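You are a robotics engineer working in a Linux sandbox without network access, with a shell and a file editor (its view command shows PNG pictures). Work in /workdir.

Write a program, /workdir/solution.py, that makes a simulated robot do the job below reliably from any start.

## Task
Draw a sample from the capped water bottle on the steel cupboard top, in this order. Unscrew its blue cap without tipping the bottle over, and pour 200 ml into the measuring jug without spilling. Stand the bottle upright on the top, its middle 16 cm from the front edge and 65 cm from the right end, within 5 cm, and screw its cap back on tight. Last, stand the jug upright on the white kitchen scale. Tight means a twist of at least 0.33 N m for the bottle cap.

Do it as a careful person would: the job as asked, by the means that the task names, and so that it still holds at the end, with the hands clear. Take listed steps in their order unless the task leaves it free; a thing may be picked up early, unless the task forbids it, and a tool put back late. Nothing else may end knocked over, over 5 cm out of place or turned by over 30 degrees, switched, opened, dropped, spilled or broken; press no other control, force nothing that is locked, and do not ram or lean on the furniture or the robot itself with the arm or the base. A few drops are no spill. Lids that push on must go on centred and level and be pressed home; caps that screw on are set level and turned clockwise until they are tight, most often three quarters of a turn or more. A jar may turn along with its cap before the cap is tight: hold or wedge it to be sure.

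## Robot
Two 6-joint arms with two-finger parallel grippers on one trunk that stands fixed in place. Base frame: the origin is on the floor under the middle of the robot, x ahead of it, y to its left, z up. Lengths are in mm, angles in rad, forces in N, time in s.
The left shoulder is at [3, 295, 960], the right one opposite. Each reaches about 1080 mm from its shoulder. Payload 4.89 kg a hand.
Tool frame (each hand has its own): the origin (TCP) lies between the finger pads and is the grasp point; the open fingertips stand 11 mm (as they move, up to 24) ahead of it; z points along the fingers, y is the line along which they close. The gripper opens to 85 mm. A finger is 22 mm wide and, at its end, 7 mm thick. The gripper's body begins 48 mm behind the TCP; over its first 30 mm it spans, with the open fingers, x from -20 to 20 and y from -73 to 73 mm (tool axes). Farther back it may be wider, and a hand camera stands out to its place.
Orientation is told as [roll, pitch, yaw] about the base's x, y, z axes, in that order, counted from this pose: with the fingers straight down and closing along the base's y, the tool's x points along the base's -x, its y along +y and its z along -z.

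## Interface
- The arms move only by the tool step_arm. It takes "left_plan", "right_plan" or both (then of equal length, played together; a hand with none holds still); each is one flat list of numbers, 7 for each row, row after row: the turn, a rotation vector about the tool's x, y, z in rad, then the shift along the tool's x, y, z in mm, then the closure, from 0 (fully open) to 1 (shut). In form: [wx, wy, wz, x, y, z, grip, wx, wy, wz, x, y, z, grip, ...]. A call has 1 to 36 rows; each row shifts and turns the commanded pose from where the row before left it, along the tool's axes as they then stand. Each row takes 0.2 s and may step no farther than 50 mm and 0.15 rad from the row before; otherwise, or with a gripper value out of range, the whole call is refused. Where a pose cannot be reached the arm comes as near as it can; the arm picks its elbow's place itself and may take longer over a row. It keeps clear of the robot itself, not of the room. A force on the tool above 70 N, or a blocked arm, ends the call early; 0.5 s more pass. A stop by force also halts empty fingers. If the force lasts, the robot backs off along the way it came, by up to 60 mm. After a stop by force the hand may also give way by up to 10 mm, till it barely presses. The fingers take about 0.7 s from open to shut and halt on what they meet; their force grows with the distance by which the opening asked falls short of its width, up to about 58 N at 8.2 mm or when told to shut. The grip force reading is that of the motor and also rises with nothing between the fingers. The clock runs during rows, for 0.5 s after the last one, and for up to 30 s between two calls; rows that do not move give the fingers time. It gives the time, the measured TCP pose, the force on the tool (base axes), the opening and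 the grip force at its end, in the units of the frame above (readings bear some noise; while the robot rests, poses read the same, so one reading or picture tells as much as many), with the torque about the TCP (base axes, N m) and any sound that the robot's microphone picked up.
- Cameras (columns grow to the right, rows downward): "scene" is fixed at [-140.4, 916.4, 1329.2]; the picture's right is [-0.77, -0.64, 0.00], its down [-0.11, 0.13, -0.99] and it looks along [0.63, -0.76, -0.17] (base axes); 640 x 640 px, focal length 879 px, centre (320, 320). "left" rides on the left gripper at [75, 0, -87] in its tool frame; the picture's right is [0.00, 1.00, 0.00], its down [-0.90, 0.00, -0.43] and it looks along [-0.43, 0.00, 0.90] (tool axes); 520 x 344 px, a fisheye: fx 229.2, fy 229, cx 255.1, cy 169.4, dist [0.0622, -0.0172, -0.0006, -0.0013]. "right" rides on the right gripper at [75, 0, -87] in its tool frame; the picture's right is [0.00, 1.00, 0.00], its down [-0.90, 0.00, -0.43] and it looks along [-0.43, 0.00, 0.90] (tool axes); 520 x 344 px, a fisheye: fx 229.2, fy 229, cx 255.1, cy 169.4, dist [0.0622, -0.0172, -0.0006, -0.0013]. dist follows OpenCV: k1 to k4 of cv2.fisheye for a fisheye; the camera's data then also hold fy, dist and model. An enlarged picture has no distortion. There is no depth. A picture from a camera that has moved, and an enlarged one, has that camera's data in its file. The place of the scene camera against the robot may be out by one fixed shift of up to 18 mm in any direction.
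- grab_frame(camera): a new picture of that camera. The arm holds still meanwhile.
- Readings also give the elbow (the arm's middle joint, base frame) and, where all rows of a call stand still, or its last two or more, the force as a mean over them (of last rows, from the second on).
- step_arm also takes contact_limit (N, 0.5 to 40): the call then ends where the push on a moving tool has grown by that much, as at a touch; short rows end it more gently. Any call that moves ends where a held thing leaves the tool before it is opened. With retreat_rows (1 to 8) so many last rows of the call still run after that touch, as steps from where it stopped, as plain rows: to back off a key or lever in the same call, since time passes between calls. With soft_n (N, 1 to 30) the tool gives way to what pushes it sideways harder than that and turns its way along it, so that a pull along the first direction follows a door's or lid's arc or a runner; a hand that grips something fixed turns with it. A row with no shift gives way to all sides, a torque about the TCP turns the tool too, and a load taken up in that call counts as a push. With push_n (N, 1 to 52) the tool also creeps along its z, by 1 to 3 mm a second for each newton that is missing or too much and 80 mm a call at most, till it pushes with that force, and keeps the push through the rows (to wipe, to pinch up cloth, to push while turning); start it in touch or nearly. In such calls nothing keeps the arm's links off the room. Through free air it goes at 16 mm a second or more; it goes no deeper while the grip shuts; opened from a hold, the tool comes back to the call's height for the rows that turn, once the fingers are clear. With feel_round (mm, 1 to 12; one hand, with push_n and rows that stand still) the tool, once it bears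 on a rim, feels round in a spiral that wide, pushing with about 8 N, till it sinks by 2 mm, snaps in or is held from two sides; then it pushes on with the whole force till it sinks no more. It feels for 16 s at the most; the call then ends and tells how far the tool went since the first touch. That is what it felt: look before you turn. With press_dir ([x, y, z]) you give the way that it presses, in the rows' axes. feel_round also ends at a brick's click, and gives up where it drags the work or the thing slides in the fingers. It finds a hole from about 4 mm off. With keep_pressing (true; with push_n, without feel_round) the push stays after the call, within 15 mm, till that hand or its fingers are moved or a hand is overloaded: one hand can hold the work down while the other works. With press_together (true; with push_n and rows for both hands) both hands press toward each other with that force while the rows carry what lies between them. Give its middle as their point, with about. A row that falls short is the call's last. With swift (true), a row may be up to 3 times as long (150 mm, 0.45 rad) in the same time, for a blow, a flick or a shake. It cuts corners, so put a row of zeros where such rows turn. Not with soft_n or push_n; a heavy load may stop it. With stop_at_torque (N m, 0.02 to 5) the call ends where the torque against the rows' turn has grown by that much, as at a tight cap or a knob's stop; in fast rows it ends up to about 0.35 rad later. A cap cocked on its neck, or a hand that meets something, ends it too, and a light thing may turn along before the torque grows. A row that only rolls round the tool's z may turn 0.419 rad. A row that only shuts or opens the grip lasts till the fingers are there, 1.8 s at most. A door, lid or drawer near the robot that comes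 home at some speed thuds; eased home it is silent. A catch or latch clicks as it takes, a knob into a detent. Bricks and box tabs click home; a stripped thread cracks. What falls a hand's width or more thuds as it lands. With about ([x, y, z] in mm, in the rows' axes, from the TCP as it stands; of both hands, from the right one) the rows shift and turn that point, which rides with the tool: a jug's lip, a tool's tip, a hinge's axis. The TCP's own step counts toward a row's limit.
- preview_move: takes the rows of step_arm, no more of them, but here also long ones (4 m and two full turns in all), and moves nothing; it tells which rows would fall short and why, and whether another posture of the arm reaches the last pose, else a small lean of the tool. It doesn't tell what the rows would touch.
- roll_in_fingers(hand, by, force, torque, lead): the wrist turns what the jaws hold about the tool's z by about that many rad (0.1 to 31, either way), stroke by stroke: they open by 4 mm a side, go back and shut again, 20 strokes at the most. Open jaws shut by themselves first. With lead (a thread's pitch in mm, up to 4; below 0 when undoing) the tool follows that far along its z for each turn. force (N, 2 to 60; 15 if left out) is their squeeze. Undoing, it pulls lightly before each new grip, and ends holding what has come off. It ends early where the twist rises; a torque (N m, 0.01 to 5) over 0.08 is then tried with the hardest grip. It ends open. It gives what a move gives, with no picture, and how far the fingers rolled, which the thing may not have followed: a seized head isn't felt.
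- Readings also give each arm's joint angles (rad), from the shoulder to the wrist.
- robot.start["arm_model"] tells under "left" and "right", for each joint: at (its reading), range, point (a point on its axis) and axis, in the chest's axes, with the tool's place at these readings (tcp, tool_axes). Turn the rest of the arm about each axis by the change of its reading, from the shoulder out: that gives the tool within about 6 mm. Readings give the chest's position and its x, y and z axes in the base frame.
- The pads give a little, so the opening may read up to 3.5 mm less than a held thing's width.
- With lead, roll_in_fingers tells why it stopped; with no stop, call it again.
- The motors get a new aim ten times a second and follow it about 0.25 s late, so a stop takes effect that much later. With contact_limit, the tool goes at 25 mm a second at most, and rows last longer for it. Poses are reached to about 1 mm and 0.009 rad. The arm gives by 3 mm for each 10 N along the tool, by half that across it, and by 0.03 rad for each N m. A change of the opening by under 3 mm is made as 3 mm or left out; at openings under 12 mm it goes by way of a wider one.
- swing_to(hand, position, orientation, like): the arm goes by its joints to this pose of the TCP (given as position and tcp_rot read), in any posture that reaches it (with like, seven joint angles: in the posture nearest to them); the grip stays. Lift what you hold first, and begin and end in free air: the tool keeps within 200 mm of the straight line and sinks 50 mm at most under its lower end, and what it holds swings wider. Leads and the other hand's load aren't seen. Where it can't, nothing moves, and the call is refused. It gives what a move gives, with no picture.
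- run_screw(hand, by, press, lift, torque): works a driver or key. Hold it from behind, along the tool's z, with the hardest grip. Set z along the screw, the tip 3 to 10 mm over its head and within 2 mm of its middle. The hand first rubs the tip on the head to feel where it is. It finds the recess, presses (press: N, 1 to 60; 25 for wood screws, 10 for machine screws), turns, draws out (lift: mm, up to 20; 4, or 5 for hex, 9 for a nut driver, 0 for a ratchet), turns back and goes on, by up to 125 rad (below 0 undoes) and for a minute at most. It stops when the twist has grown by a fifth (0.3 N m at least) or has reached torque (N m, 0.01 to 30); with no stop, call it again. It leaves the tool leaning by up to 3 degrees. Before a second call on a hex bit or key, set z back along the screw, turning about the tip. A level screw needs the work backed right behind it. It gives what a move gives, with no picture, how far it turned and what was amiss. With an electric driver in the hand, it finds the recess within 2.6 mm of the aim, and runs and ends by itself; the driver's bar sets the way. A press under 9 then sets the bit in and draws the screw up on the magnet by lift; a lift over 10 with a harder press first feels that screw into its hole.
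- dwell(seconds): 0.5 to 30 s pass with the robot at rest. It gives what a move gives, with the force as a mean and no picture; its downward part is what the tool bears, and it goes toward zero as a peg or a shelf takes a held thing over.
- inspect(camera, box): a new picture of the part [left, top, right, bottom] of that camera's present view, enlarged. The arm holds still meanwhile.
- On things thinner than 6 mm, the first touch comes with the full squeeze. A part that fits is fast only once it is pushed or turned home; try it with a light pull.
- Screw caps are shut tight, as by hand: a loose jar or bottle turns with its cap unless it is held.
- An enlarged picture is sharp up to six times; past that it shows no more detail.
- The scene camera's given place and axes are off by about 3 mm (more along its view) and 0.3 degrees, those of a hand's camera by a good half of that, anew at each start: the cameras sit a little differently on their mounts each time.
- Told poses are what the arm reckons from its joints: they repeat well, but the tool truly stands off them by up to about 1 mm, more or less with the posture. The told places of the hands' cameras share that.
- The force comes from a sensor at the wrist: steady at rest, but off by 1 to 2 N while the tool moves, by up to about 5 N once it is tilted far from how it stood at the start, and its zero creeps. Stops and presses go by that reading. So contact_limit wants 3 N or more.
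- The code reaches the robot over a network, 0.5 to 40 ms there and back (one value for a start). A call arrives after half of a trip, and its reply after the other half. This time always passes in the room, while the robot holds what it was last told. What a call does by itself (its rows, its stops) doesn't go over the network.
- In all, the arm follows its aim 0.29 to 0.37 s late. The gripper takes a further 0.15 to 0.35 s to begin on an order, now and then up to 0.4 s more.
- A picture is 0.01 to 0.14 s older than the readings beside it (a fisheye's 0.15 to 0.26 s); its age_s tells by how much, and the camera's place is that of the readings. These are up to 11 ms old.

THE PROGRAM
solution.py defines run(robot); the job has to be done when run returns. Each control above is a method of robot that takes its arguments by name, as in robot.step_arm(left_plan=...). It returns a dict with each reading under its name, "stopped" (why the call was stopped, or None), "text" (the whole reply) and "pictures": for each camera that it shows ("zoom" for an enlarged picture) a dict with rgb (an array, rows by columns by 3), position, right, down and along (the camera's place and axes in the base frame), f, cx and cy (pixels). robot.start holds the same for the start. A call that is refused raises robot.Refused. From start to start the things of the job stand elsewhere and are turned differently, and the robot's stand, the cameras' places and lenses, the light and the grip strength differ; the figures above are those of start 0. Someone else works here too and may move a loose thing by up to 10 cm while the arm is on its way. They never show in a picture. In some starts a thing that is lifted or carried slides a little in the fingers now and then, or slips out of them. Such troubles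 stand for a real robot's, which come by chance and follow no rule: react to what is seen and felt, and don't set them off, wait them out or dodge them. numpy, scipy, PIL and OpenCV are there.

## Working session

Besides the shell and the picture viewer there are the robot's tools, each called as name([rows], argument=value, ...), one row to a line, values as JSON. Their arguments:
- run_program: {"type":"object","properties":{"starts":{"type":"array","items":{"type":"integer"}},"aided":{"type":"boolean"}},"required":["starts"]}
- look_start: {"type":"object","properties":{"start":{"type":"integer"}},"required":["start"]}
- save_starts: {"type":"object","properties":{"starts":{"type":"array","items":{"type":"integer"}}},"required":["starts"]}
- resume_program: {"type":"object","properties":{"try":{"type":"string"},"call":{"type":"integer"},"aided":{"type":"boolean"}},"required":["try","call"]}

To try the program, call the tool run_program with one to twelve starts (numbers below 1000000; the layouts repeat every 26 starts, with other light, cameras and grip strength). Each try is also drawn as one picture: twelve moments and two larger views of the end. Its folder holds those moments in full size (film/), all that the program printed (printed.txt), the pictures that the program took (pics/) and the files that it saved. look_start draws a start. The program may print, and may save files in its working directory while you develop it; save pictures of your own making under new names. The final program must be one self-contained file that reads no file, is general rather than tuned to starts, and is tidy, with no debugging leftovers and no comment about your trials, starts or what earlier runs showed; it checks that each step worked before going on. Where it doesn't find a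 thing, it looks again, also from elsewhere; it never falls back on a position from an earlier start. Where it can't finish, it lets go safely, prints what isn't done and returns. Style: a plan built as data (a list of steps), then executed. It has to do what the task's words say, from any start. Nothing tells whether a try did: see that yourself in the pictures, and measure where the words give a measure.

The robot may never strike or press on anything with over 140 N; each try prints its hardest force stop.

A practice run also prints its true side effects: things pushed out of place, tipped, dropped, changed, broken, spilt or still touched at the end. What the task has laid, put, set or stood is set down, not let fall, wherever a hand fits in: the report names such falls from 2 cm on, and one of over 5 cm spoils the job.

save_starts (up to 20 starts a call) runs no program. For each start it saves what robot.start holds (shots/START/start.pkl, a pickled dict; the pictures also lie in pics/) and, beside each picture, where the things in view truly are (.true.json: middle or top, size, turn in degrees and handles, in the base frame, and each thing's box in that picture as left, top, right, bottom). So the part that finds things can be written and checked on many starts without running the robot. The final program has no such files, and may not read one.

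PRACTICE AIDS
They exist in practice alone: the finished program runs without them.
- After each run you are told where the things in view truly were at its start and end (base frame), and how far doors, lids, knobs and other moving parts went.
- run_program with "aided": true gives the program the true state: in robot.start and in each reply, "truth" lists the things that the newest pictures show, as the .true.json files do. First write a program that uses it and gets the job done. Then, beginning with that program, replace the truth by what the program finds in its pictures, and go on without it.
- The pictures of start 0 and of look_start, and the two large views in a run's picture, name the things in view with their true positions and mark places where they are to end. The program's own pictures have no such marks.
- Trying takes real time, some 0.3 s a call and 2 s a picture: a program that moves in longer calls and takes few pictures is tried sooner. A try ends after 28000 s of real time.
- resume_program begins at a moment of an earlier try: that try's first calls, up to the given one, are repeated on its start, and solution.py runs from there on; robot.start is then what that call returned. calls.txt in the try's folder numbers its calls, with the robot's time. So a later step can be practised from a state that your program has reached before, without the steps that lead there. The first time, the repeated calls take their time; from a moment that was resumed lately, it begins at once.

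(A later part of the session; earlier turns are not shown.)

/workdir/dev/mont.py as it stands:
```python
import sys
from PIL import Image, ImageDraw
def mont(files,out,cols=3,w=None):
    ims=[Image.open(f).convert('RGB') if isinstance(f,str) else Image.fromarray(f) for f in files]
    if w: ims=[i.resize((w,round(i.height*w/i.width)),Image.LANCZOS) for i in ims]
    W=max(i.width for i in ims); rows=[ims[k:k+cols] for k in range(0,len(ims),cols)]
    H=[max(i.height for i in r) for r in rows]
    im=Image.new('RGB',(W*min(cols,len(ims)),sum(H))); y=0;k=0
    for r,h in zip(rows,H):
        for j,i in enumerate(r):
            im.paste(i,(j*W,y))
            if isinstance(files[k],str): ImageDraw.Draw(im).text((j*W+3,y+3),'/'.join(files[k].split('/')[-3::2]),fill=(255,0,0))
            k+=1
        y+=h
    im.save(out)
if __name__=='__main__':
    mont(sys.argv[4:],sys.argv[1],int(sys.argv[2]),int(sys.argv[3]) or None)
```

```bash
cd /workdir/dev; cat p2_vision.py
```

```text
# ------------------------------------------- seeing: outlines of round things

CYAN = np.array([-1.0, 1.0, 0.0], np.float32)
VIOLET = np.array([1.0, -2.0, 1.0], np.float32)


def blurred(image, sigma):
    return cv2.GaussianBlur(image, (0, 0), sigma)


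def colour_edges(camera, colour):
    """The points at which this colour falls off steeply.

    Each has a row of three vectors: the eye, the ray, and the way in which the colour falls, whose length is
    the angle that the point covers. The second result tells how steep each fall is.
    """
    slope = np.stack(np.gradient(blurred(camera.rgb @ colour, SIG)), -1)
    steepness = np.linalg.norm(slope, axis=-1)
    spots = np.argwhere(steepness > 1.8)
    fall = -unit(slope[tuple(spots.T)])
    before, here, after = (ndimage.map_coordinates(steepness, (spots + step * fall).T, order=1, mode="nearest")
                           for step in (-1, 0, 1))
    peak = (here > before) & (here >= after)
    offset = (before - after)[peak] / (2 * (before - 2 * here + after)[peak])
    pixels, fall = (spots[peak] + offset[:, None] * fall[peak])[:, ::-1] + 0.5, fall[peak, ::-1]
    rays = camera.rays(pixels)
    across = np.cross(rays, camera.rays(pixels + fall[:, ::-1] * [1, -1]))
    return np.stack([np.broadcast_to(camera.pose.position, rays.shape), rays, across], 1), here[peak]
SIG=1.5; PW=2; PC=70

@dataclass(frozen=True)
class Body(Pose):
    """The pose of a thing's foot, for a thing that a grip may have squeezed along its y."""
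    squeeze: float = 1.0

    @property
    def scale(self):
        return np.array([1, self.squeeze, 1])

    def to_base(self, points):
        return super().to_base(points * self.scale)

    def to_local(self, points):
        return super().to_local(points) / self.scale


class Solid:
    """A body of revolution about its own z, whose outline can be fitted to the edges in pictures."""
    CELL = 0.125
    MARGIN = 24

    def __init__(self, profile, colour):
        self.colour = colour
        self.steep = 6
        self.middle = UP * profile[:, 0].mean()
        self.size = np.linalg.norm(profile - [self.middle[2], 0], axis=1).max()
        self.low = profile[0, 0] - self.MARGIN
        heights = np.arange(self.low, profile[-1, 0] + self.MARGIN, self.CELL)
        radii = np.arange(0, profile[:, 1].max() + self.MARGIN, self.CELL)
        inside = radii < np.interp(heights, *profile.T, left=-1, right=-1)[:, None]
        depth = ndimage.distance_transform_edt(~inside) - ndimage.distance_transform_edt(inside)
        self.distances = blurred(depth * self.CELL, 1.5)

    def distance(self, points):
        cells = np.stack([points[..., 2] - self.low, np.hypot(points[..., 0], points[..., 1])]) / self.CELL
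        return ndimage.map_coordinates(self.distances, cells, order=1, mode="nearest")

    def graze(self, eyes, rays):
        """For each ray the point at which it comes nearest to the body, or goes deepest into it."""
        points = eyes + rays * np.sum((self.middle - eyes) * rays, -1, keepdims=True)
        for span, count in ((self.size, 41), (self.size / 20, 21)):
            trials = points[:, None] + np.linspace(-span, span, count)[:, None] * rays[:, None]
            points = trials[np.arange(len(trials)), self.distance(trials).argmin(1)]
        return points

    def fit(self, cameras, guess, freedom, reach):
        """The pose that fits the edges within reach of the guess, with the length of outline that bears it out.

        freedom tells how far the guess may be off, in its own axes: three shifts in mm, two tilts in degrees
        and the share by which the body may be squeezed along its y.
        """
        edges, steepness = map(np.concatenate, zip(*(colour_edges(camera, self.colour) for camera in cameras)))
        stiffness = 1 / (np.array(freedom) * [1, 1, 1, np.pi / 180, np.pi / 180, 1] + 1e-6) ** 2
        body, change = guess, np.zeros(6)
        for window in np.geomspace(reach, 1.0, 14):
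            eyes, rays = body.to_local(edges[:, 0]), unit(edges[:, 1] @ body.axes / body.scale)
            across = edges[:, 2] @ body.axes * body.scale
            points = self.graze(eyes, rays)
            gaps = self.distance(points)
            normals = np.stack([self.distance(points + step) - self.distance(points - step)
                                for step in 0.5 * np.eye(3)], -1)
            lengths = np.linalg.norm(across, axis=1) * np.linalg.norm(points - eyes, axis=1)
            facing = np.sum(normals * unit(across), 1) > 0.85
            weights = facing * lengths * np.maximum(1 - (gaps / window) ** 2, 0) ** 2
            weights *= np.minimum(steepness / self.steep, 1) ** PW
            slopes = np.column_stack([normals, np.cross(points - self.middle, normals)[:, :2],
                                      normals[:, 1] * points[:, 1]])
            change += np.linalg.solve(slopes.T * weights @ slopes + np.diag(stiffness),
                                      slopes.T * weights @ gaps - stiffness * change)
            axes = guess.axes @ Rotation.from_rotvec([*change[3:5], 0]).as_matrix()
            middle = guess.to_base(self.middle) + guess.axes @ change[:3]
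            body = Body(middle - axes @ self.middle, axes, guess.squeeze + change[5])
            near = np.abs(gaps) < 2 * window + 4
            edges, steepness = edges[near], steepness[near]
        self.debug = points, gaps, weights
        return body, weights.sum() / len(cameras)


BOTTLE = Solid(BOTTLE_PROFILE, CYAN)
CAP = Solid(np.array([(0, CAP_RADIUS), (CAP_HEIGHT - 1, CAP_RADIUS), (CAP_HEIGHT, CAP_RADIUS - 1)]), VIOLET)


def water_line_strength(camera, bottle, levels):
    """How sharply the picture changes across each of these levels, on both the near and the far wall."""
    heights, angles = np.meshgrid(np.arange(30, 211, 0.25), np.arange(1.0, 360, 2))
    facing = bearing(bottle.to_local(camera.pose.position))
    wall = (bottle_radius(heights) - BOTTLE_WALL)[..., None] * heading(facing + angles) + heights[..., None] * UP
    colours = camera.sample(blurred(camera.rgb, 0.7), bottle.to_base(wall))
    sectors = (angles // 12).astype(int)
    level = (wall * bottle.scale if SQ else wall) @ bottle.axes[2]
    cells = np.clip(np.round((level - levels[0]) / (levels[1] - levels[0])), 0, len(levels) - 1).astype(int)
    sums = np.zeros((30, len(levels), 4))
    np.add.at(sums, (sectors, cells), np.concatenate([colours, np.ones_like(colours[..., :1])], -1))
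    sums[:, [0, -1]] = 0
    sums = ndimage.gaussian_filter1d(sums, 1.5, axis=1)
    means = sums[..., :3] / np.maximum(sums[..., 3:], 1e-6)
    filled = ndimage.minimum_filter1d(sums[..., 3] > 0.3, 7, axis=1)
    steps = np.abs(np.gradient(means.sum(-1), axis=1)) * filled
    steps = np.minimum(steps / (np.median(steps[filled]) + 1e-6), 8)
    near, far = np.r_[0:5, 25:30], np.r_[9:21]
    return np.sqrt(steps[near].mean(0) * steps[far].mean(0))
SQ=True


# ------------------------------------------------ seeing: level, flat outlines

def softened(values, half):
    """Squeezes values into -1 to 1, so that a few strong ones do not outvote many faint ones."""
    return values / np.hypot(values, half)


def bright_line(inside, on, outside):
    return np.maximum(softened(on - (inside + outside) / 2 - np.abs(inside - outside) / 4, 0.03), -0.5)


def any_step(inside, on, outside):
    return softened(np.abs(inside - on) + np.abs(outside - on), 0.2)


def dark_surround(inside, on, outside):
    return softened(inside - outside, 0.25)


class Outline:
    """A level curve, told counter-clockwise in a thing's own axes, and how a picture changes across it."""
    WAYS = 24

    def __init__(self, points, response, width, colour=(1 / 3, 1 / 3, 1 / 3)):
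        self.points = points
        self.outward = unit(np.cross(np.gradient(points, axis=0), UP))
        self.response = response
        self.width = width
        self.colour = np.array(colour, np.float32)

    def image(self, camera, place):
        pixels_per_mm = camera.focal[0] / np.linalg.norm(place - camera.pose.position)
        return np.log(blurred(camera.rgb @ self.colour, max(0.6, 0.25 * self.width * pixels_per_mm)) + 10)

    def strength(self, views, pose):
        """How well the curve shows at this pose, from 0 to 1."""
        points = pose.to_base(self.points + np.array([-1, 0, 1])[:, None, None] * self.width * self.outward)
        return np.mean([self.response(*camera.sample(image, points)) * camera.sees(points[1])
                        for camera, image in views])

    def search(self, views, middle, half, yaws):
        """The best of all places within half of the middle, at each of these turns."""
        cell = self.width / 2
        margin = int(np.linalg.norm(self.points[:, :2], axis=1).max() / cell) + 2
        count = 2 * int(half / cell) + 1
        ticks = (np.arange(count + 2 * margin) - margin - count // 2) * cell
        grid = middle + np.stack(np.meshgrid(ticks, ticks, self.points[0, 2], indexing="ij"), -1)[:, :, 0]
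        maps = np.zeros((self.WAYS, *grid.shape[:2]), np.float32)
        for camera, image in views:
            flat, seen = camera.sample(image, grid), camera.sees(grid)
            for way, (x, y, _) in enumerate(heading(np.arange(self.WAYS) * 360 / self.WAYS) * 2):
                inside, outside = (cv2.warpAffine(flat, np.array([[1, 0, sign * y], [0, 1, sign * x]]),
                                                  flat.shape[::-1], borderMode=cv2.BORDER_REPLICATE) for sign in (1, -1))
                maps[way] += self.response(inside, flat, outside) * seen
        found = []
        for yaw in yaws:
            cells = np.round(self.points @ turn(UP, yaw).T / cell).astype(int) + margin
            ways = [round((bearing(outward) + yaw) * self.WAYS / 360) % self.WAYS for outward in self.outward]
            votes = sum(maps[way, x:x + count, y:y + count] for way, (x, y, _) in zip(ways, cells))
            x, y = np.unravel_index(votes.argmax(), votes.shape)
            found.append((votes.max(), Standing(at_height(grid[margin + x, margin + y], middle[2]), yaw)))
        return max(found, key=lambda entry: entry[0])[1]

    def find(self, cameras, middle, half, yaws):
        """Where the thing stands on the level of the middle, and how well its outline shows there."""
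        views = [(camera, self.image(camera, middle)) for camera in cameras]
        rough = self.search(views, middle, half, yaws)

        def standing(change):
            return Standing(rough.foot + [change[0], change[1], 0], wrapped(rough.yaw + change[2]))
        simplex = np.vstack([np.zeros(3), np.diag([self.width / 2, self.width / 2, (yaws[1] - yaws[0]) / 2])])
        best = optimize.minimize(lambda change: -self.strength(views, standing(change).pose), np.zeros(3),
                                 method="Nelder-Mead", options={"initial_simplex": simplex, "xatol": 0.1})
        return standing(best.x), -best.fun


def jug_rim():
    angles = np.arange(-180.0, 180, 5)
    radii = JUG_RIM_RADIUS + 11 * np.exp(-((180 - np.abs(angles)) / 20) ** 2)
    return radii[:, None] * heading(angles) + UP * JUG_HEIGHT


def scale_edge():
    angles = np.radians(np.arange(0.0, 360, 5))
    radii = (np.abs(np.cos(angles) / (SCALE_WIDTH / 2)) ** 10 + np.abs(np.sin(angles) / (SCALE_LENGTH / 2)) ** 10) ** -0.1
    return radii[:, None] * heading(np.degrees(angles)) + UP * SCALE_HEIGHT


def top_corner():
    return np.array([(0, y, 0) for y in np.linspace(700, 10, 30)] + [(x, 0, 0) for x in np.linspace(10, 170, 25)])

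SCALE_WIDTH=170; SCALE_LENGTH=220
JUG_RIM = Outline(jug_rim(), bright_line, 3.0)
SCALE_EDGE = Outline(scale_edge(), any_step, 4.0)
TOP_CORNER = Outline(top_corner(), dark_surround, 8.0, colour=(0, 0, 1))


def find_bottle(cameras, middle, half):
    """The capped bottle that stands on the top within half of the middle, with the length of outline seen."""
    ticks = np.arange(-half, half + 1, 5.0)
    feet = at_height(middle, TOP_Z) + np.stack(np.meshgrid(ticks, ticks, 0), -1).reshape(-1, 3)
    heights = np.arange(10.0, 205, 16)
    votes = 0
    for camera in cameras:
        cyan = blurred(camera.rgb @ CYAN, 1.5)
        aside = unit(np.cross(feet - camera.pose.position, UP))[:, None] * bottle_radius(heights)[:, None]
        for out, weight in ((-0.8, 1), (0.8, 1), (-1.25, -0.8), (1.25, -0.8)):
            points = feet[:, None] + heights[:, None] * UP + out * aside
            votes += weight * (camera.sample(cyan, points) * camera.sees(points)).mean(1)
        caps = feet + UP * (CAP_TOP_Z - CAP_HEIGHT / 2)
        votes += 0.3 * camera.sample(blurred(camera.rgb @ VIOLET, 1.5), caps) * camera.sees(caps)
    fits = [BOTTLE.fit(cameras, Body(foot, np.eye(3)), (20, 20, 0.5, 0.1, 0.1, 0), 10)
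            for foot in feet[np.argsort(-votes)[:4]]]
    return max(fits, key=lambda fit: fit[1])
```

```bash
cd /workdir/dev; cat p3_steps.py; cat log.py; cat ds.py
```

```text
# -------------------------------------------------------------------- the job

RIGHT_PARK = Pose(np.array([470.0, -430.0, 1320.0]), pointing(0, 90, 180))
LEFT_LEVEL = Pose(np.array([490.0, 190.0, 1250.0]), pointing(-30))
LEFT_LEVEL_JOINTS = (0, -0.4, 0, 2.0, 0, -1.0, 0)
LEFT_DIPPED = Pose(np.array([600.0, 230.0, 1250.0]), pointing(-20, 50, 180))
LEFT_DIPPED_JOINTS = (0, 0, 0, 1.5, 2.0, 1.5, 0)
WORK_AREA = np.array([830.0, 0.0, TOP_Z + 70])
OVERVIEW_EYES = ([560, -170, 1440], [640, -20, 1440], [600, -330, 1400])
BOTTLE_GRIP_GAP = 43.0
FINGERTIPS = 23.0
CAP_GRIP_Z = CAP_TOP_Z - CAP_HEIGHT + FINGERTIPS - 1
CAP_LOOK_ROLLS = (-90, 90)
RIM_GRIP_GAP = 40.0
RIM_GRIP_DEPTH = 8.0


@dataclass(frozen=True)
class Hold:
    """Where the held bottle's foot and axis lie in the tool's axes."""
    foot: np.ndarray
    axis: np.ndarray

    def tool_pose(self, height, place, yaw, tilt=0.0, spin=0.0):
        """The tool pose that puts the point at this height of the bottle's axis at the place."""
        axes = turn(heading(yaw), tilt) @ pointing(yaw + spin) @ turn_onto(self.axis, AHEAD)
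        return Pose(place - axes @ (self.foot + height * self.axis), axes)

    def balls(self, tool):
        return bottle_balls(tool.to_base(self.foot), tool.axes @ self.axis)

    def tilt(self, tool):
        return lean(tool.axes @ self.axis)


PLAIN_HOLD = Hold(-WAIST_Z * AHEAD, AHEAD)


@dataclass(frozen=True)
class Pouring:
    """A way to tilt the held bottle with its mouth over the jug."""
    hold: Hold
    jug: Standing
    yaw: float
    spin: float
    short: float

    def pose(self, tilt):
        """The lowest pose at this tilt that keeps the hand and the bottle off the jug."""
        aim = self.jug.foot - self.short * heading(bearing(self.jug.foot - ARM_BASES["left"]))
        aim = aim - 6 * np.cross(heading(self.yaw), UP)
        tool = self.hold.tool_pose(MOUTH_Z, aim + UP * (JUG_HEIGHT + 35), self.yaw, tilt, self.spin)
        balls = np.vstack([self.hold.balls(tool), hand_balls("left", tool, True, 50)])
        raised = 0
        while clearance(balls + [0, 0, raised, 0], jug_posts(self.jug)) < 13:
            raised += 2
        return tool.raised(raised)


class Job:
    def __init__(self, robot):
        self.link = Link(robot)
        self.left = Arm(self.link, "left")
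        self.right = Arm(self.link, "right")
        self.corner = self.bottle = self.jug = self.scale = None
        self.hold = PLAIN_HOLD

    def survey(self):
        self.right.move(RIGHT_PARK)
        self.corner = find_corner(self.right.picture())
        self.left.swing(LEFT_LEVEL, LEFT_LEVEL_JOINTS)
        views = []
        for eye in OVERVIEW_EYES[:2]:
            self.right.move(self.right.viewing(np.array(eye, float), WORK_AREA))
            views.append(self.right.close_up(WORK_AREA, 330))
        self.bottle = find_bottle(views)
        self.jug = find_jug(views, TOP_Z)
        self.scale = find_scale([self.right.picture()])
        self.right.move(self.right.viewing(self.jug.foot + [-230, -130, 480], self.jug.foot + UP * 110))
        self.jug = find_jug([self.right.close_up(self.jug.foot + UP * 110, 150)], TOP_Z)
        self.right.move(RIGHT_PARK.shifted([60, 130, 0]))

    def grasp_at(self, foot):
        """The level grasp at the waist of a bottle standing there that best avoids the jug."""
        def merit(yaw):
            grasp = PLAIN_HOLD.tool_pose(0, foot, yaw)
            room = min(clearance(hand_balls("left", grasp.backed(back), True, FULL_GAP), jug_posts(self.jug))
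                       for back in (0, 50, 100, 150))
            return min(room, 50) - 0.2 * abs(yaw + 30)
        return PLAIN_HOLD.tool_pose(0, foot, max(range(-50, 21, 5), key=merit))

    def take_bottle(self):
        self.left.set_jaws(FULL_GAP)
        for _ in range(5):
            grasp = self.grasp_at(self.bottle.foot)
            self.left.move(grasp.backed(150).at_height(self.left.pose.position[2]), grasp.backed(150))
            seen = find_bottle([self.left.picture()], self.bottle)
            moved, self.bottle = apart(seen.foot, self.bottle.foot) > 15, seen
            if moved:
                continue
            grasp = Pose(self.bottle.foot + UP * WAIST_Z, grasp.axes)
            self.left.move(grasp.backed(65), speed=80)
            seen = find_bottle([self.left.picture()], self.bottle)
            moved, self.bottle = apart(seen.foot, self.bottle.foot) > 8, seen
            if moved:
                self.left.move(grasp.backed(150), speed=80)
                continue
            grasp = Pose(self.bottle.foot + UP * WAIST_Z, grasp.axes)
            self.left.move(grasp, speed=50, exact=True)
            self.empty_load = self.left.load()
            self.left.set_jaws(BOTTLE_GRIP_GAP)
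            self.hold = find_hold(self.left.picture(), self.left.pose, PLAIN_HOLD)
            return
        raise Trouble("the bottle keeps moving")

    def over_neck(self, foot, height, roll=0):
        return Pose(foot + UP * height, pointing(bearing(foot - ARM_BASES["right"]) - 10, 90, 180 + roll))

    def centre_over(self, foot, height, finder):
        found = []
        for roll in CAP_LOOK_ROLLS:
            self.right.move(self.over_neck(foot, height), self.over_neck(foot, height, roll))
            found.append(finder(self.right.close_up(foot + UP * MOUTH_Z, 45), foot))
        return np.mean(found, axis=0)

    def unscrew_cap(self):
        foot = self.bottle.foot
        self.right.set_jaws(56)
        self.right.move(self.over_neck(foot, 305))
        foot = self.centre_over(foot, 295, find_cap)
        self.right.move(self.over_neck(foot, 280), exact=True)
        self.right.move(self.over_neck(foot, CAP_GRIP_Z), speed=30, exact=True)
        reply = self.link.call("roll_in_fingers", hand="right", by=-15, force=30, lead=-CAP_LEAD, torque=1.5)
        print(reply["stopped"], reply["fingers rolled"])
        self.right.closure = 1.0
        self.right.close_up(self.right.pose.to_base([0, 0, 15]), 32)
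        try:
            self.right.move(self.right.pose.raised(30), speed=30)
            self.left.picture()
            self.put_cap_down()
        except Slipped as e:
            print("SLIP", e, self.right.pose.position)
            self.after_slip()

    def after_slip(self):
        self.right.load(3)
        self.right.set_jaws(56)
        self.right.move(self.right.pose.at_height(1230))
        self.unroll()
        for eye in OVERVIEW_EYES:
            self.right.move(self.right.viewing(np.array(eye, float), self.cap_spot))
            self.right.picture()
            self.right.close_up(self.cap_spot, 300)
        print("cap now", _T["bottle cap"])

    def unroll(self):
        angle = np.degrees(self.right.reading("joint angles")[-1])
        self.right.move(self.right.pose.rolled(-angle / 2), self.right.pose.rolled(-angle), spin=40)

    @property
    def cap_spot(self):
        return self.corner.pose.to_base([235, 545, 0])

    def put_cap_down(self):
        self.unroll()
        down = self.over_neck(self.cap_spot, FINGERTIPS)
        self.right.move(down.at_height(self.right.pose.position[2]), speed=80)
        self.right.move(down.raised(8), speed=80)
        self.right.close_up(self.right.pose.to_base([0, 0, 15]), 32)
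        print("cap down", self.right.feel(down.raised(-8), 4), self.right.pose.position - down.position, self.right.gap)
        self.right.set_jaws(56)
        self.right.move(down.raised(60), speed=60)
        self.right.close_up(self.cap_spot + UP * 7, 45)
        self.right.move(down.raised(290))

    def pick_up_cap(self):
        self.right.move(self.over_neck(self.cap_spot, 310))
        self.right.picture()
        foot, tilt = find_loose_cap(self.right.close_up(self.cap_spot, 200))
        if tilt > 10 or foot[0] < 540:
            raise Trouble(f"cap lies badly {foot} {tilt}")
        self.right.move(self.over_neck(foot, 310))
        self.right.move(self.over_neck(foot, 90))
        self.right.close_up(foot + UP * 7, 45)
        self.right.move(self.over_neck(foot, 90, 60))
        foot, tilt = find_loose_cap(self.right.close_up(foot + UP * 7, 45))
        self.right.move(self.over_neck(foot, 50), exact=True)
        self.right.move(self.over_neck(foot, FINGERTIPS + 2), speed=30, exact=True)
        self.right.set_jaws(0)
        self.right.close_up(self.right.pose.to_base([0, 0, 15]), 32)
        print("cap gap", self.right.gap)
        self.right.move(self.over_neck(foot, 285), speed=80)

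    def look_at_jug(self):
        target = self.jug.foot + UP * 110
        self.right.move(self.right.viewing(at_height(self.jug.foot + [-270, -230, 0], 1350), target))
        return find_jug([self.right.close_up(target, 190)], TOP_Z, self.jug)

    def plan_pouring(self, first_tilt, last_tilt):
        def merit(way):
            poses = [way.pose(tilt) for tilt in (first_tilt, last_tilt)]
            slack = min(wrist("left", pose, True)[1] for pose in poses)
            return (3 * min(slack, 20) - 0.3 * poses[1].position[2] - 0.5 * way.spin - 0.7 * way.short
                    - 0.3 * abs(way.yaw + 10))
        ways = [Pouring(self.hold, self.jug, yaw, spin, short)
                for yaw in range(-40, 21, 10) for spin in (0, 12, 24) for short in (0, 15)]
        return max(ways, key=merit)

    def pour(self):
        self.jug = self.look_at_jug()
        self.left.picture()
        self.left.move(self.left.pose.raised(15), speed=25)
        print("weight", self.left.load() - self.empty_load)
        self.hold = find_hold(self.left.picture(), self.left.pose, self.hold)
        high = self.left.pose.at_height(TOP_Z + JUG_HEIGHT + 25 + WAIST_Z)
        self.left.move(high, speed=80)
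        stage = np.array([730.0, 130.0, TOP_Z + 310])
        views = []
        for tilt in (0, 25, 45):
            self.left.move(self.hold.tool_pose(WAIST_Z, stage, -15, tilt), speed=80, spin=15)
            self.left.load()
            views.append((self.left.picture(), self.left.pose))
        print("weight", self.left.load() - self.empty_load)
        volume = find_volume(views, self.hold)
        ready = 58
        last = tilt_keeping(volume - SAMPLE_ML)
        for _ in range(4):
            way = self.plan_pouring(ready, last)
            print("way", way.yaw, way.spin, way.short, [wrist("left", way.pose(t), True)[1] for t in (ready, last)])
            over = way.pose(ready)
            self.left.move(over.backed(60).raised(40), speed=80, spin=12)
            self.left.move(over, speed=50, spin=12)
            self.hold = find_hold(self.left.picture(), self.left.pose, self.hold)
            seen = self.look_at_jug()
            moved, self.jug = apart(seen.foot, self.jug.foot) > 10, seen
            if not moved:
                break
        for part in (0.5, 0.85, 1.0):
            tilt = tilt_keeping(volume - part * SAMPLE_ML)
            now = self.hold.tilt(self.left.pose)
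            onset = tilt_keeping(volume) - 1
            if now < onset:
                self.left.move(way.pose(onset), speed=30, spin=4)
            self.left.move(way.pose(tilt), speed=10, spin=0.9, exact=True)
            print("flow", [round(self.left.load(4.0), 2) for _ in range(3)], self.hold.tilt(self.left.pose), tilt)
            self.left.picture()
        for tilt in (78, 70, 60):
            self.left.move(way.pose(tilt), speed=40, spin=10)
            self.left.load()
            self.left.picture()
        self.left.move(self.left.pose.raised(50), speed=80)
        self.left.move(self.hold.tool_pose(WAIST_Z, stage, -15, 45), speed=80, spin=15)
        self.left.move(self.hold.tool_pose(WAIST_Z, stage, -15, 0), speed=80, spin=15)
        print("weight", self.left.load() - self.empty_load)

    def set_bottle_down(self, foot):
        grasp = self.grasp_at(foot)
        yaw = bearing(grasp.axes[:, 2])
        down = self.hold.tool_pose(0, foot, yaw)
        self.left.move(down.at_height(self.left.pose.position[2]), speed=80)
        self.left.move(down.raised(15), speed=80)
        self.hold = find_hold(self.left.picture(), self.left.pose, self.hold)
        down = self.hold.tool_pose(0, foot, yaw)
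        self.left.move(down.raised(7), speed=30, exact=True)
        print("touched", self.left.feel(down.raised(-8), 4), self.left.pose.position - down.position)
        self.left.set_jaws(70)
        self.left.move(grasp, speed=20, exact=True)
        self.left.set_jaws(BOTTLE_GRIP_GAP)
        self.hold = find_hold(self.left.picture(), self.left.pose, PLAIN_HOLD)
        self.bottle = Standing(foot)

    @property
    def place(self):
        return self.corner.pose.to_base([PLACE_FROM_FRONT, PLACE_FROM_RIGHT, 0])

    def cap_slack(self, foot):
        return wrist("right", self.over_neck(foot, 310), False)[1]

    def bring_bottle_into_reach(self):
        if self.cap_slack(self.bottle.foot) > 3:
            return
        spots = [self.corner.pose.to_base([x, y, 0]) for x in range(100, 220, 20) for y in range(700, 800, 20)]
        spots = [spot for spot in spots if self.cap_slack(spot) > 15 and apart(spot, self.place) > PLACE_TOLERANCE + 20]
        self.left.move(self.left.pose.raised(15), speed=25)
        self.hold = find_hold(self.left.picture(), self.left.pose, self.hold)
        self.set_bottle_down(min(spots, key=lambda spot: apart(spot, self.bottle.foot)))

    def stand_bottle(self):
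        self.jug = self.look_at_jug()
        self.right.move(RIGHT_PARK.shifted([60, 100, 0]))
        self.hold = find_hold(self.left.picture(), self.left.pose, self.hold)
        self.set_bottle_down(self.place)

    def screw_cap_on(self):
        foot = self.bottle.foot
        self.right.move(self.over_neck(foot, 310))
        foot = self.centre_over(foot, 295, find_mouth)
        self.right.move(self.over_neck(foot, 310))
        for _ in range(3):
            try:
                self.pick_up_cap()
                self.right.move(self.over_neck(foot, 285), speed=80)
                self.right.move(self.over_neck(foot, CAP_GRIP_Z + 22), speed=40, exact=True)
                self.right.close_up(self.right.pose.to_base([0, 0, 25]), 45)
                self.left.picture()
                print("touched", self.right.feel(self.over_neck(foot, CAP_GRIP_Z - 6), 5), self.right.pose.position)
                break
            except Slipped as e:
                print("SLIP", e, self.right.pose.position)
                self.after_slip()
        self.right.set_jaws(44)
        self.right.move(self.over_neck(foot, CAP_GRIP_Z + 4), speed=20, exact=True)
        self.right.close_up(foot + UP * MOUTH_Z, 45)
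        self.left.picture()
        reply = self.link.call("roll_in_fingers", hand="right", by=15, force=30, lead=CAP_LEAD, torque=0.55)
        print(reply["stopped"], reply["fingers rolled"], self.right.pose.position, self.right.reading("joint angles")[-1])
        self.right.set_jaws(44)
        self.unroll()
        before = self.right.reading("torque")[2]
        self.right.set_jaws(0)
        twists = []
        for _ in range(12):
            self.right.play([[0, 0, 0.06, 0, 0, 0], np.zeros(6), np.zeros(6)])
            twists.append(round(self.right.reading("torque")[2] - before, 2))
            if twists[-1] > 0.5:
                break
        print("twist", twists, self.right.gap)
        self.right.set_jaws(56)
        self.right.move(self.right.pose.raised(55), speed=60)
        self.right.picture()
        self.left.picture()

    def let_go_of_bottle(self):
        self.right.move(RIGHT_PARK)
        self.left.set_jaws(FULL_GAP)
        self.left.move(self.left.pose.backed(150), speed=70)
        find_bottle([self.left.picture()], self.bottle)
        self.left.move(self.left.pose.at_height(LEFT_LEVEL.position[2]), LEFT_LEVEL)
        self.left.swing(LEFT_DIPPED, LEFT_DIPPED_JOINTS)

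    def rim_grasp(self):
        """The pinch of the jug's wall that is in reach and best avoids the spout, the handle and the bottle."""
        def grasp(angle, side, dip):
            along = heading(angle + side)
            axes = turn(np.cross(UP, heading(angle)), 2.4) @ pointing(bearing(along), dip, 180)
            return Pose(self.jug.foot + (JUG_RIM_RADIUS - 1) * heading(angle) + UP * (JUG_HEIGHT - RIM_GRIP_DEPTH), axes)

        def merit(choice):
            angle, side, dip = choice
            pose = grasp(*choice)
            from_handle = abs(wrapped(angle - self.jug.yaw))
            slack = min(wrist("left", pose.raised(up), False)[1] for up in (0, 50))
            balls = hand_balls("left", pose, False, RIM_GRIP_GAP, fingers=False)
            room = min(clearance(balls[1:], jug_posts(self.jug)), clearance(balls, bottle_posts(self.bottle)) - 15)
            return (4 * min(slack, 15) + 3 * min(room, 12) + 2 * min(from_handle - 40, 130 - from_handle, 8)
                    - 0.25 * abs(wrapped(angle + side + 20)) - 0.4 * abs(dip - 55))
        choices = [(angle, side, dip) for angle in range(0, 360, 10) for side in (-90, 90)
                   for dip in (70, 55, 45, 36, 28) if -100 <= wrapped(angle + side) <= 50]
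        best = max(choices, key=merit)
        print("rim grasp", best, merit(best), wrist("left", grasp(*best), False)[1])
        return grasp(*best)

    def take_jug(self):
        self.jug = self.look_at_jug()
        self.scale = find_scale([self.right.picture()])
        self.left.set_jaws(RIM_GRIP_GAP)
        for _ in range(5):
            grasp = self.rim_grasp()
            self.left.move(grasp.raised(110).shifted(-60 * heading(bearing(grasp.position - ARM_BASES["left"]))))
            self.left.move(grasp.raised(45), speed=80)
            self.left.picture()
            seen = self.look_at_jug()
            moved, self.jug = apart(seen.foot, self.jug.foot) > 8, seen
            if moved:
                self.left.move(self.left.pose.raised(60).shifted([-60, 20, 0]))
                continue
            print("touched", self.left.feel(grasp, 5, speed=20))
            self.left.picture()
            self.empty_load = self.left.load()
            self.left.set_jaws(0)
            print("gap", self.left.gap, self.left.reading("gripper_force"))
            return

    def stand_jug_on_scale(self):
        start = self.left.pose
        self.jug = self.look_at_jug()
        in_hand = start.to_local(self.jug.foot)
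        self.left.move(start.raised(38), speed=30)
        print("weight", self.left.load() - self.empty_load, self.left.gap)
        self.left.picture()
        self.right.close_up(self.jug.foot + UP * 130, 190)
        axes = turn(UP, wrapped(-20 - bearing(start.axes[:, 2]))) @ start.axes
        down = Pose(self.scale.foot + UP * SCALE_HEIGHT - axes @ in_hand, axes)
        self.left.move(down.raised(20), speed=60, spin=15)
        self.left.picture()
        self.right.move(self.right.viewing(np.array([560.0, -140.0, 1380.0]), self.scale.foot + UP * 60))
        self.right.close_up(self.scale.foot + UP * 60, 220)
        print("touched", self.left.feel(down.raised(-10), 4), self.left.pose.position - down.position)
        self.left.set_jaws(RIM_GRIP_GAP)
        self.left.move(self.left.pose.raised(60), speed=50)
        self.left.move(self.left.viewing(self.scale.foot + [-190, 170, 400], self.scale.foot + [0, 70, 20]))
        self.right.close_up(self.scale.foot + UP * 60, 220)
        self.left.close_up(self.scale.foot + [0, 100, 18], 70)


PLAN = [
    ("find the things on the top", Job.survey),
    ("take hold of the bottle", Job.take_bottle),
    ("bring the cap into the right hand's reach", Job.bring_bottle_into_reach),
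    ("unscrew the cap", Job.unscrew_cap),
    ("pour the sample into the jug", Job.pour),
    ("stand the bottle on its place", Job.stand_bottle),
    ("screw the cap on tight", Job.screw_cap_on),
    ("let go of the bottle", Job.let_go_of_bottle),
    ("take hold of the jug", Job.take_jug),
    ("stand the jug on the scale", Job.stand_jug_on_scale),
]


def run(robot):
    job = Job(robot)
    for index, (what, step) in enumerate(PLAN):
        try:
            print("==", what, job.link.readings["time_s"])
            step(job)
        except Trouble as trouble:
            print(f"Could not {what}: {trouble}")
            print("Not done: " + "; ".join(name for name, _ in PLAN[index:]))
            return
    print("The job is done.")

# ---- development logging
import json as _json, sys as _sys
_T={}; _LOG=open('log.jsonl','w'); _call=Link.call
def _logged(self,control,**k):
    r=_call(self,control,**k)
    for t in (r.get('truth') or []): _T[t['name']]=t
    f=_sys._getframe(1); st=[]
    while f:
        st.append(f'{f.f_code.co_name}:{f.f_lineno}'); f=f.f_back
        if f and f.f_code.co_name=='run': break
    rec={a:b for a,b in r.items() if a not in('text','pictures','arm_model') and 'chest' not in a and not isinstance(b,dict)}
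    rec.update(control=control,stack=st[::-1],args={a:b for a,b in k.items() if 'plan' not in a},pics=list(r.get('pictures') or []))
    rec['extra']=[l for l in r['text'].split('\n') if not l.startswith(('left_','right_','chest','time_s','left joints','right joints','taken')) and 'it has an f' not in l]
    _LOG.write(_json.dumps(rec,default=lambda o:np.asarray(o).tolist())+'\n'); _LOG.flush()
    return r
Link.call=_logged
import glob,json,sys,numpy as np,cv2
sys.path.insert(0,'/workdir/dev')
from lg import recs
from cam import load
exec(open('/workdir/dev/p1_core.py').read())
import os
if os.path.exists('/workdir/dev/p2_vision.py'): exec(open('/workdir/dev/p2_vision.py').read())
SKIP=('play','travel','call','<listcomp>','enlarged','picture','close_up','<lambda>')
def items(runs):
    out=[]
    for run in runs:
        d,R=recs(run); st={}; T={}
        for f in glob.glob(f'/workdir/shots/{run.split("_")[1]}/pics/*.true.json'):
            for t in json.load(open(f))['things']: T[t['name']]=t
        seen={}
        for i,r in enumerate(R,1):
            st.update({k:v for k,v in r.items() if v is not None})
            now={t['name']:t for t in r.get('truth') or []}
            T.update(now)
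            if r['files']:
                name='/'.join(s.split(':')[0] for s in r['stack'] if s.split(':')[0] not in SKIP)
                seen[name]=seen.get(name,0)+1
                P={}
                for h in('left','right'):
                    if h+'_position' in st: P[h]=Pose(np.array(st[h+'_position']),Rotation.from_euler('xyz',st[h+'_tcp_rot']).as_matrix()@FINGERS_DOWN)
                out.append(dict(run=run,call=i,name=name,k=seen[name],file=r['files'][0],T=dict(T),now=now,cam=r['args'].get('camera'),**P))
    return out
OLD=['11_0','11_1','11_3','11_4','12_1','12_5','12_6']+[f'13_{s}' for s in (7,8,9,10,11,12,16,18,20,21,22)]
def C(it): return Camera(load(it['file']))
def foot(it,n):
    t=it['T'][n]; return np.array([*t['centre'][:2],t['foot_top_z'][0]]),t['yaw']
def plane(cam,centre,half,s,yaw=0):
    u=np.arange(-half,half,1/s); U,V=np.meshgrid(u,u)
    P=centre+np.stack([U,-V,0*U],-1)@turn(UP,yaw).T
    return cam.sample(cam.rgb,P)
def u8(im,gain=None):
    if gain: im=(im-np.median(im))*gain+128
    return np.clip(im,0,255).astype(np.uint8)
from mont import mont
if __name__=='__main__':
    from collections import Counter
    print(Counter((i['name'],i['k']) for i in items(OLD)))
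def plot(curves,title='',w=600,h=200,ymax=None):
    im=np.full((h,w,3),255,np.uint8); cols=[(255,0,0),(0,140,0),(0,0,255),(200,120,0),(150,0,150),(0,150,150),(0,0,0)]
    x0=min(c[0].min() for c in curves); x1=max(c[0].max() for c in curves); ymax=ymax or max(c[1].max() for c in curves)
    for (x,y),col in zip(curves,cols*3):
        cv2.polylines(im,[np.c_[(x-x0)/(x1-x0)*w,h-12-y/ymax*(h-25)].astype(np.int32)],False,col,1,cv2.LINE_AA)
    for x in np.linspace(x0,x1,12): cv2.putText(im,f'{x:.0f}',(int((x-x0)/(x1-x0)*w),h-1),0,.35,(0,0,0))
    cv2.putText(im,f'{title} {ymax:.1f}',(3,12),0,.45,(0,0,0)); return im
G=dict(zip('11_0 11_3 11_4 12_1 12_5 12_6 13_7 13_8 13_9 13_10 13_11 13_12 13_16 13_20 13_22'.split(),[366,391,389,352,415,279,313,288,419,334,268,351,244,271,370]))
```

```bash
cd /workdir/dev; cat lg.py exp.py cam.py mont.py aid.py x1.py x3.py t12.py t13.py t14.py; ls /workdir /workdir/tries 2>/dev/null | head -80
```

```text
import json,sys,glob,numpy as np
def recs(run):
    run=str(run)
    if '_' in run: n,s=run.split('_'); d=f'/workdir/runs/{int(n):03d}_start{s}'
    else: d=glob.glob(f'/workdir/runs/{int(run):03d}_*')[0]
    R=[json.loads(l) for l in open(d+'/log.jsonl')]
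    P=sorted(glob.glob(d+'/pics/*.png'))[3:]; k=0
    for r in R:
        r['files']=P[k:k+len(r['pics'])]; k+=len(r['pics'])
    return d,R
if __name__=='__main__':
    d,R=recs(sys.argv[1]); a=int(sys.argv[2]); b=int(sys.argv[3]) if len(sys.argv)>3 else None; h=sys.argv[4] if len(sys.argv)>4 else 'right'
    for i,r in list(enumerate(R,1))[a:b]:
        st=[s for s in r['stack'] if s.split(':')[0] not in('play','travel','call','<listcomp>','enlarged')][-2:]
        if r['control'] in('grab_frame','inspect'): print(i,r['control'],st,[f.split('/')[-1] for f in r['files']]); continue
        print(i,r.get('time_s'),r['control'],st,r.get(h+'_position'),r.get(h+'_tcp_rot'),'F',r.get(h+'_force'),'gap',r.get(h+'_finger_gap'),r.get(h+'_gripper_force'),r.get(h+'_joint angles') if len(sys.argv)>5 else '',r['extra'])

def resumed(robot):
    st=dict(robot.start); pics={}
    r=robot.dwell(seconds=0.5); st.update(r)
    for c in ('left','right'):
        g=robot.grab_frame(camera=c); pics.update(g['pictures'])
        for t in g.get('truth') or []: _T[t['name']]=t
    st['pictures']=pics; robot.start=st
    job=Job(robot)
    return job
import json, numpy as np, cv2
from PIL import Image
def load(f):
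    d=json.load(open(f.replace('.png','.json')))
    for k in ('position','right','down','along','dist'):
        if k in d: d[k]=np.array(d[k],float)
    d['rgb']=np.array(Image.open(f).convert('RGB')); return d
def proj(c,P):
    v=(np.asarray(P,float)-c['position'])@np.c_[c['right'],c['down'],c['along']]
    if 'dist' in c:
        r=np.hypot(v[...,0],v[...,1])+1e-9; t=np.arctan2(r,v[...,2]); k=c['dist']
        s=t*(1+k[0]*t**2+k[1]*t**4+k[2]*t**6+k[3]*t**8)/r
    else: s=1/v[...,2]
    return np.stack([c['cx']+c['f']*v[...,0]*s,c['cy']+c.get('fy',c['f'])*v[...,1]*s],-1)
def warp(c,P):
    uv=proj(c,P).astype(np.float32); return cv2.remap(c['rgb'],uv[...,0],uv[...,1],cv2.INTER_LINEAR)
def side(c,xy,half,z0,z1,s=4):
    d=np.r_[np.array(xy)-c['position'][:2],0]; d/=np.linalg.norm(d); r=np.cross(d,[0,0,1])
    U,Z=np.meshgrid(np.arange(-half,half,1/s),np.arange(z1,z0,-1/s))
    im=warp(c,np.r_[xy,0]+U[...,None]*r+Z[...,None]*np.array([0,0,1])).copy()
    for z in range(int(np.ceil(z0/10)*10),z1,10):
        y=int((z1-z)*s); cv2.line(im,(0,y),(12,y),(255,255,0)); cv2.putText(im,str(z-900),(14,y+4),0,.35,(255,255,0))
    for u in range(-int(half//10)*10,half,10):
        x=int((u+half)*s); cv2.line(im,(x,0),(x,10),(255,255,0)); cv2.putText(im,str(u),(x-8,22),0,.35,(255,255,0))
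    return im
import sys
from PIL import Image, ImageDraw
def mont(files,out,cols=3,w=None):
    ims=[Image.open(f).convert('RGB') if isinstance(f,str) else Image.fromarray(f) for f in files]
    if w: ims=[i.resize((w,round(i.height*w/i.width)),Image.LANCZOS) for i in ims]
    W=max(i.width for i in ims); rows=[ims[k:k+cols] for k in range(0,len(ims),cols)]
    H=[max(i.height for i in r) for r in rows]
    im=Image.new('RGB',(W*min(cols,len(ims)),sum(H))); y=0;k=0
    for r,h in zip(rows,H):
        for j,i in enumerate(r):
            im.paste(i,(j*W,y))
            if isinstance(files[k],str): ImageDraw.Draw(im).text((j*W+3,y+3),'/'.join(files[k].split('/')[-3::2]),fill=(255,0,0))
            k+=1
        y+=h
    im.save(out)
if __name__=='__main__':
    mont(sys.argv[4:],sys.argv[1],int(sys.argv[2]),int(sys.argv[3]) or None)

_run=run
def run(robot):
    for t in robot.start['truth']: _T[t['name']]=t
    _run(robot)
def _st(n,z=TOP_Z): t=_T[n]; return Standing(at_height(t.get('centre') or t['top'],z),t['yaw'])
def find_corner(p): return Standing(_st('packing cupboard top').foot+[-302,-700,0])
def find_bottle(v,near=None): return _st('capped water bottle')
def find_jug(v,z,near=None): return _st('measuring jug',z)
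def find_scale(v,near=None): return _st('kitchen scale pan')
def find_hold(p,tool,near): return PLAIN_HOLD
def find_cap(v,foot): return _st('bottle cap').foot
def find_mouth(v,foot): return _st('capped water bottle').foot
def find_volume(v,hold): return 460.
def find_loose_cap(v): t=_T['bottle cap']; return at_height(t['centre'],TOP_Z),t['tilt']
def sj(L,gap):
    try: L.set_jaws(gap); return ''
    except Slipped: return 'LEFT'
def run(robot):
    j=resumed(robot); L=j.left
    g=L.pose
    for h,dz in ((0,0),(0,0),(0,0),(2,0),(-2,0),(0,4),(0,-4),(0,0),(4,0),(-4,0),(0,0)):
        if h or dz or 1: L.move(g.raised(h).backed(-dz),speed=20) if (h,dz)!=(0,0) or L.miss(g)[0]>1 else 0
        out=[]
        for gap in (46,43):
            s=sj(L,gap); out.append((L.gap,L.reading('gripper_force'),s))
            if L.reading('gripper_force')>45: L.picture(); break
        print(h,dz,round(L.pose.position[2]-900,1),out,L.pose.to_local(_T['capped water bottle']['centre']).round(1),_T['capped water bottle']['yaw'])
        sj(L,70)
def run(robot):
    j=resumed(robot); L=j.left; A=j.right; A.closure=1.0
    L.closure=1-43/85
    p=A.pose
    for off in ((0,0),(0,1.5),(0,3),(2,1),(-2,1),(3,3),(-3,-2),(0,5),(1,1)):
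        q=p.shifted([*off,0])
        A.move(q,speed=30,exact=True)
        t=A.feel(q.raised(-24),5); z1=A.pose.position.copy()
        c=_T['bottle cap']; s=''
        if z1[2]>1155:
            r=j.link.call('step_arm',right_plan=[0,0,0,0,0,0,1]*3,push_n=8,feel_round=4)
            s=r['text'].split('chest axes')[1].split('\n',1)[1][:300]; A.aim=A.pose
        print(off,t,z1,'->',A.pose.position,A.reading('force'),_T['bottle cap']['centre'],_T['bottle cap']['tilt'],_T['capped water bottle']['centre'],j.link.readings['time_s'],s)
        A.move(A.pose.at_height(p.position[2]),speed=30)
        print('   up',A.gap,A.pose.to_local(_T['bottle cap']['centre']).round(1))
from ds import *
D=items(OLD); ims=[]
def CC(it,e):
    c=C(it); c.pose=c.pose.shifted(-it['right'].axes@e); return c
for run in OLD:
    I=[i for i in D if i['run']==run]; g=lambda n,k:[i for i in I if (i['name'],i['k'])==(n,k)]
    s=run+' '; P=[];A=[]
    for k in (1,2):
        it=g('unscrew_cap/centre_over',k)[0]; f,y=foot(it,'bottle cap')
        b,q=CAP.fit([C(it)],Body(f+[3,2,0],np.eye(3)),(10,10,5,.05,.05,0),8); P.append(b.position); A.append(it['right'].axes); s+=' %3.0f'%q
    m=at_height(np.mean(P,0),1123); e=np.mean([(p-m)@a for p,a in zip(P,A)],0); s+=' m %4.1f %4.1f e %4.1f %4.1f %4.1f'%(*(m-f)[:2],*e)
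    for it in g('unscrew_cap',1)+g('screw_cap_on/pick_up_cap',5)+g('screw_cap_on',1):
        if 'bottle cap' not in it['now']: continue
        t=it['right']; c=CC(it,e); tr=t.to_local(it['now']['bottle cap']['centre'])
        b,q=CAP.fit([c],Body(t.to_base([0,0,23]),t.axes@np.diag([1,-1,-1.])),(3,2,3,.5,3,0),5); loc=t.to_local(b.to_base(UP*7))
        s+=' |%4.1f %4.1f %4.1f (%4.1f %4.1f %4.1f) t%4.1f/%s %3.0f'%(*loc,*(loc-tr),lean(b.axes[:,2]),it['now']['bottle cap']['tilt'],q)
        if run in('13_7','13_11','13_20'):
            pts,gg,w=CAP.debug; im=u8(c.rgb*1.5).copy()
            for u in c.pixels(b.to_base(pts[w>0])): cv2.circle(im,tuple((u).astype(int)),1,(255,0,0),-1)
            ims.append(im)
    print(s)
mont(ims,'/tmp/a.png',3,400)
from ds import *
D=items(list(G)); ims=[]
PL=np.array([[0,0,1.],[0,-1,0],[1,0,0]])
def CC(it,e):
    c=C(it); c.pose=c.pose.shifted(-it['right'].axes@e); return c
for run in G:
    I=[i for i in D if i['run']==run]; g=lambda n,k:[i for i in I if (i['name'],i['k'])==(n,k)]
    s=run+' '; P=[];A=[]
    for k in (1,2):
        it=g('unscrew_cap/centre_over',k)[0]; f,y=foot(it,'bottle cap')
        b,q=CAP.fit([C(it)],Body(f+[3,2,0],np.eye(3)),(10,10,5,.05,.05,0),8); P.append(b.position); A.append(it['right'].axes)
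    m=at_height(np.mean(P,0),1123); e=np.mean([(p-m)@a for p,a in zip(P,A)],0); d0=m-f; s+=' capErr %4.1f %4.1f'%(*d0[:2],)
    it=g('stand_bottle/set_bottle_down',2)[0]; t=it['left']
    h,n=BOTTLE.fit([C(it)],Body(t.to_base([-WAIST_Z,0,0]),t.axes@PL,.89),[4,2,4,2,2,.05],6)
    its=g('screw_cap_on/centre_over',1)+g('screw_cap_on/centre_over',2); f,y=foot(its[0],'capped water bottle')
    s+=' left %4.1f %4.1f %4.1f t%.1f/%s'%(*(h.to_base(UP*234)-f-UP*234),lean(h.axes[:,2]),its[0]['T']['capped water bottle']['tilt'])
    gs=Body(at_height(h.position,900),h.axes,h.squeeze)
    for sel in ([0],[1],[0,1]):
        b,q=BOTTLE.fit([CC(its[k],e) for k in sel],gs,(5,5,.1 if len(sel)==1 else 1,.05 if len(sel)==1 else 1,.05 if len(sel)==1 else 1,.04),6); m=b.to_base(UP*234)-f
        s+=' |%5.1f %5.1f %.2f %3.0f'%(*m[:2],b.squeeze,q)
        if len(sel)==1 and run in('13_7','13_16','13_11','13_22'):
            c=CC(its[sel[0]],e); pts,gg,w=BOTTLE.debug; im=u8(c.rgb*1.2).copy()
            for u,ww in zip(c.pixels(b.to_base(pts[w>0])),w[w>0]): cv2.circle(im,tuple((u).astype(int)),1,(255,0,0) if ww>.05 else (255,255,0),-1)
            ims.append(im)
    print(s,'z%.1f t%.1f'%(b.position[2]-900,lean(b.axes[:,2])))
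mont(ims,'/tmp/a.png',4,450)
from ds import *
D=items(list(G)); ims=[]; rows=[]
def strength(c,jug,levels,r0,r1,d=1.2):
    ang=np.arange(0,360,3.); img=np.log(blurred(c.rgb.mean(2),1.0)+10)
    r=r0+(r1-r0)*levels/145
    P=lambda dr: jug.foot+(r[:,None,None]+dr)*heading(ang)+levels[:,None,None]*UP
    return softened(c.sample(img,P(d))-c.sample(img,P(-d)),.04).mean(1)
for it in D:
    if it['name'] in('stand_bottle/look_at_jug',) :
        c=C(it); f,y=foot(it,'measuring jug'); j,q=JUG_RIM.find([c],at_height(f,900),40,range(0,360,10))
        L=np.arange(2,60,.25); cs=[(L,np.maximum(strength(c,j,L,r0,57.),0)) for r0 in (45,46,47,48)]
        print(it['run'],G[it['run']],[(L[s.argmax()],s.max().round(2)) for _,s in cs]); rows.append([G[it['run']],*[L[s.argmax()] for _,s in cs]])
        lv=L[cs[1][1].argmax()]; im=u8(plane(c,j.foot+UP*lv,70,2.5),3).copy(); ims.append(im)
rows=np.array(rows)
for k in range(1,5):
    p=np.polyfit(rows[:,k],rows[:,0],1); print(p,(np.polyval(p,rows[:,k])-rows[:,0]).round(0))
mont(ims,'/tmp/a.png',5)
/workdir:
dev
pics
runs
shots
solution.py
start0
```

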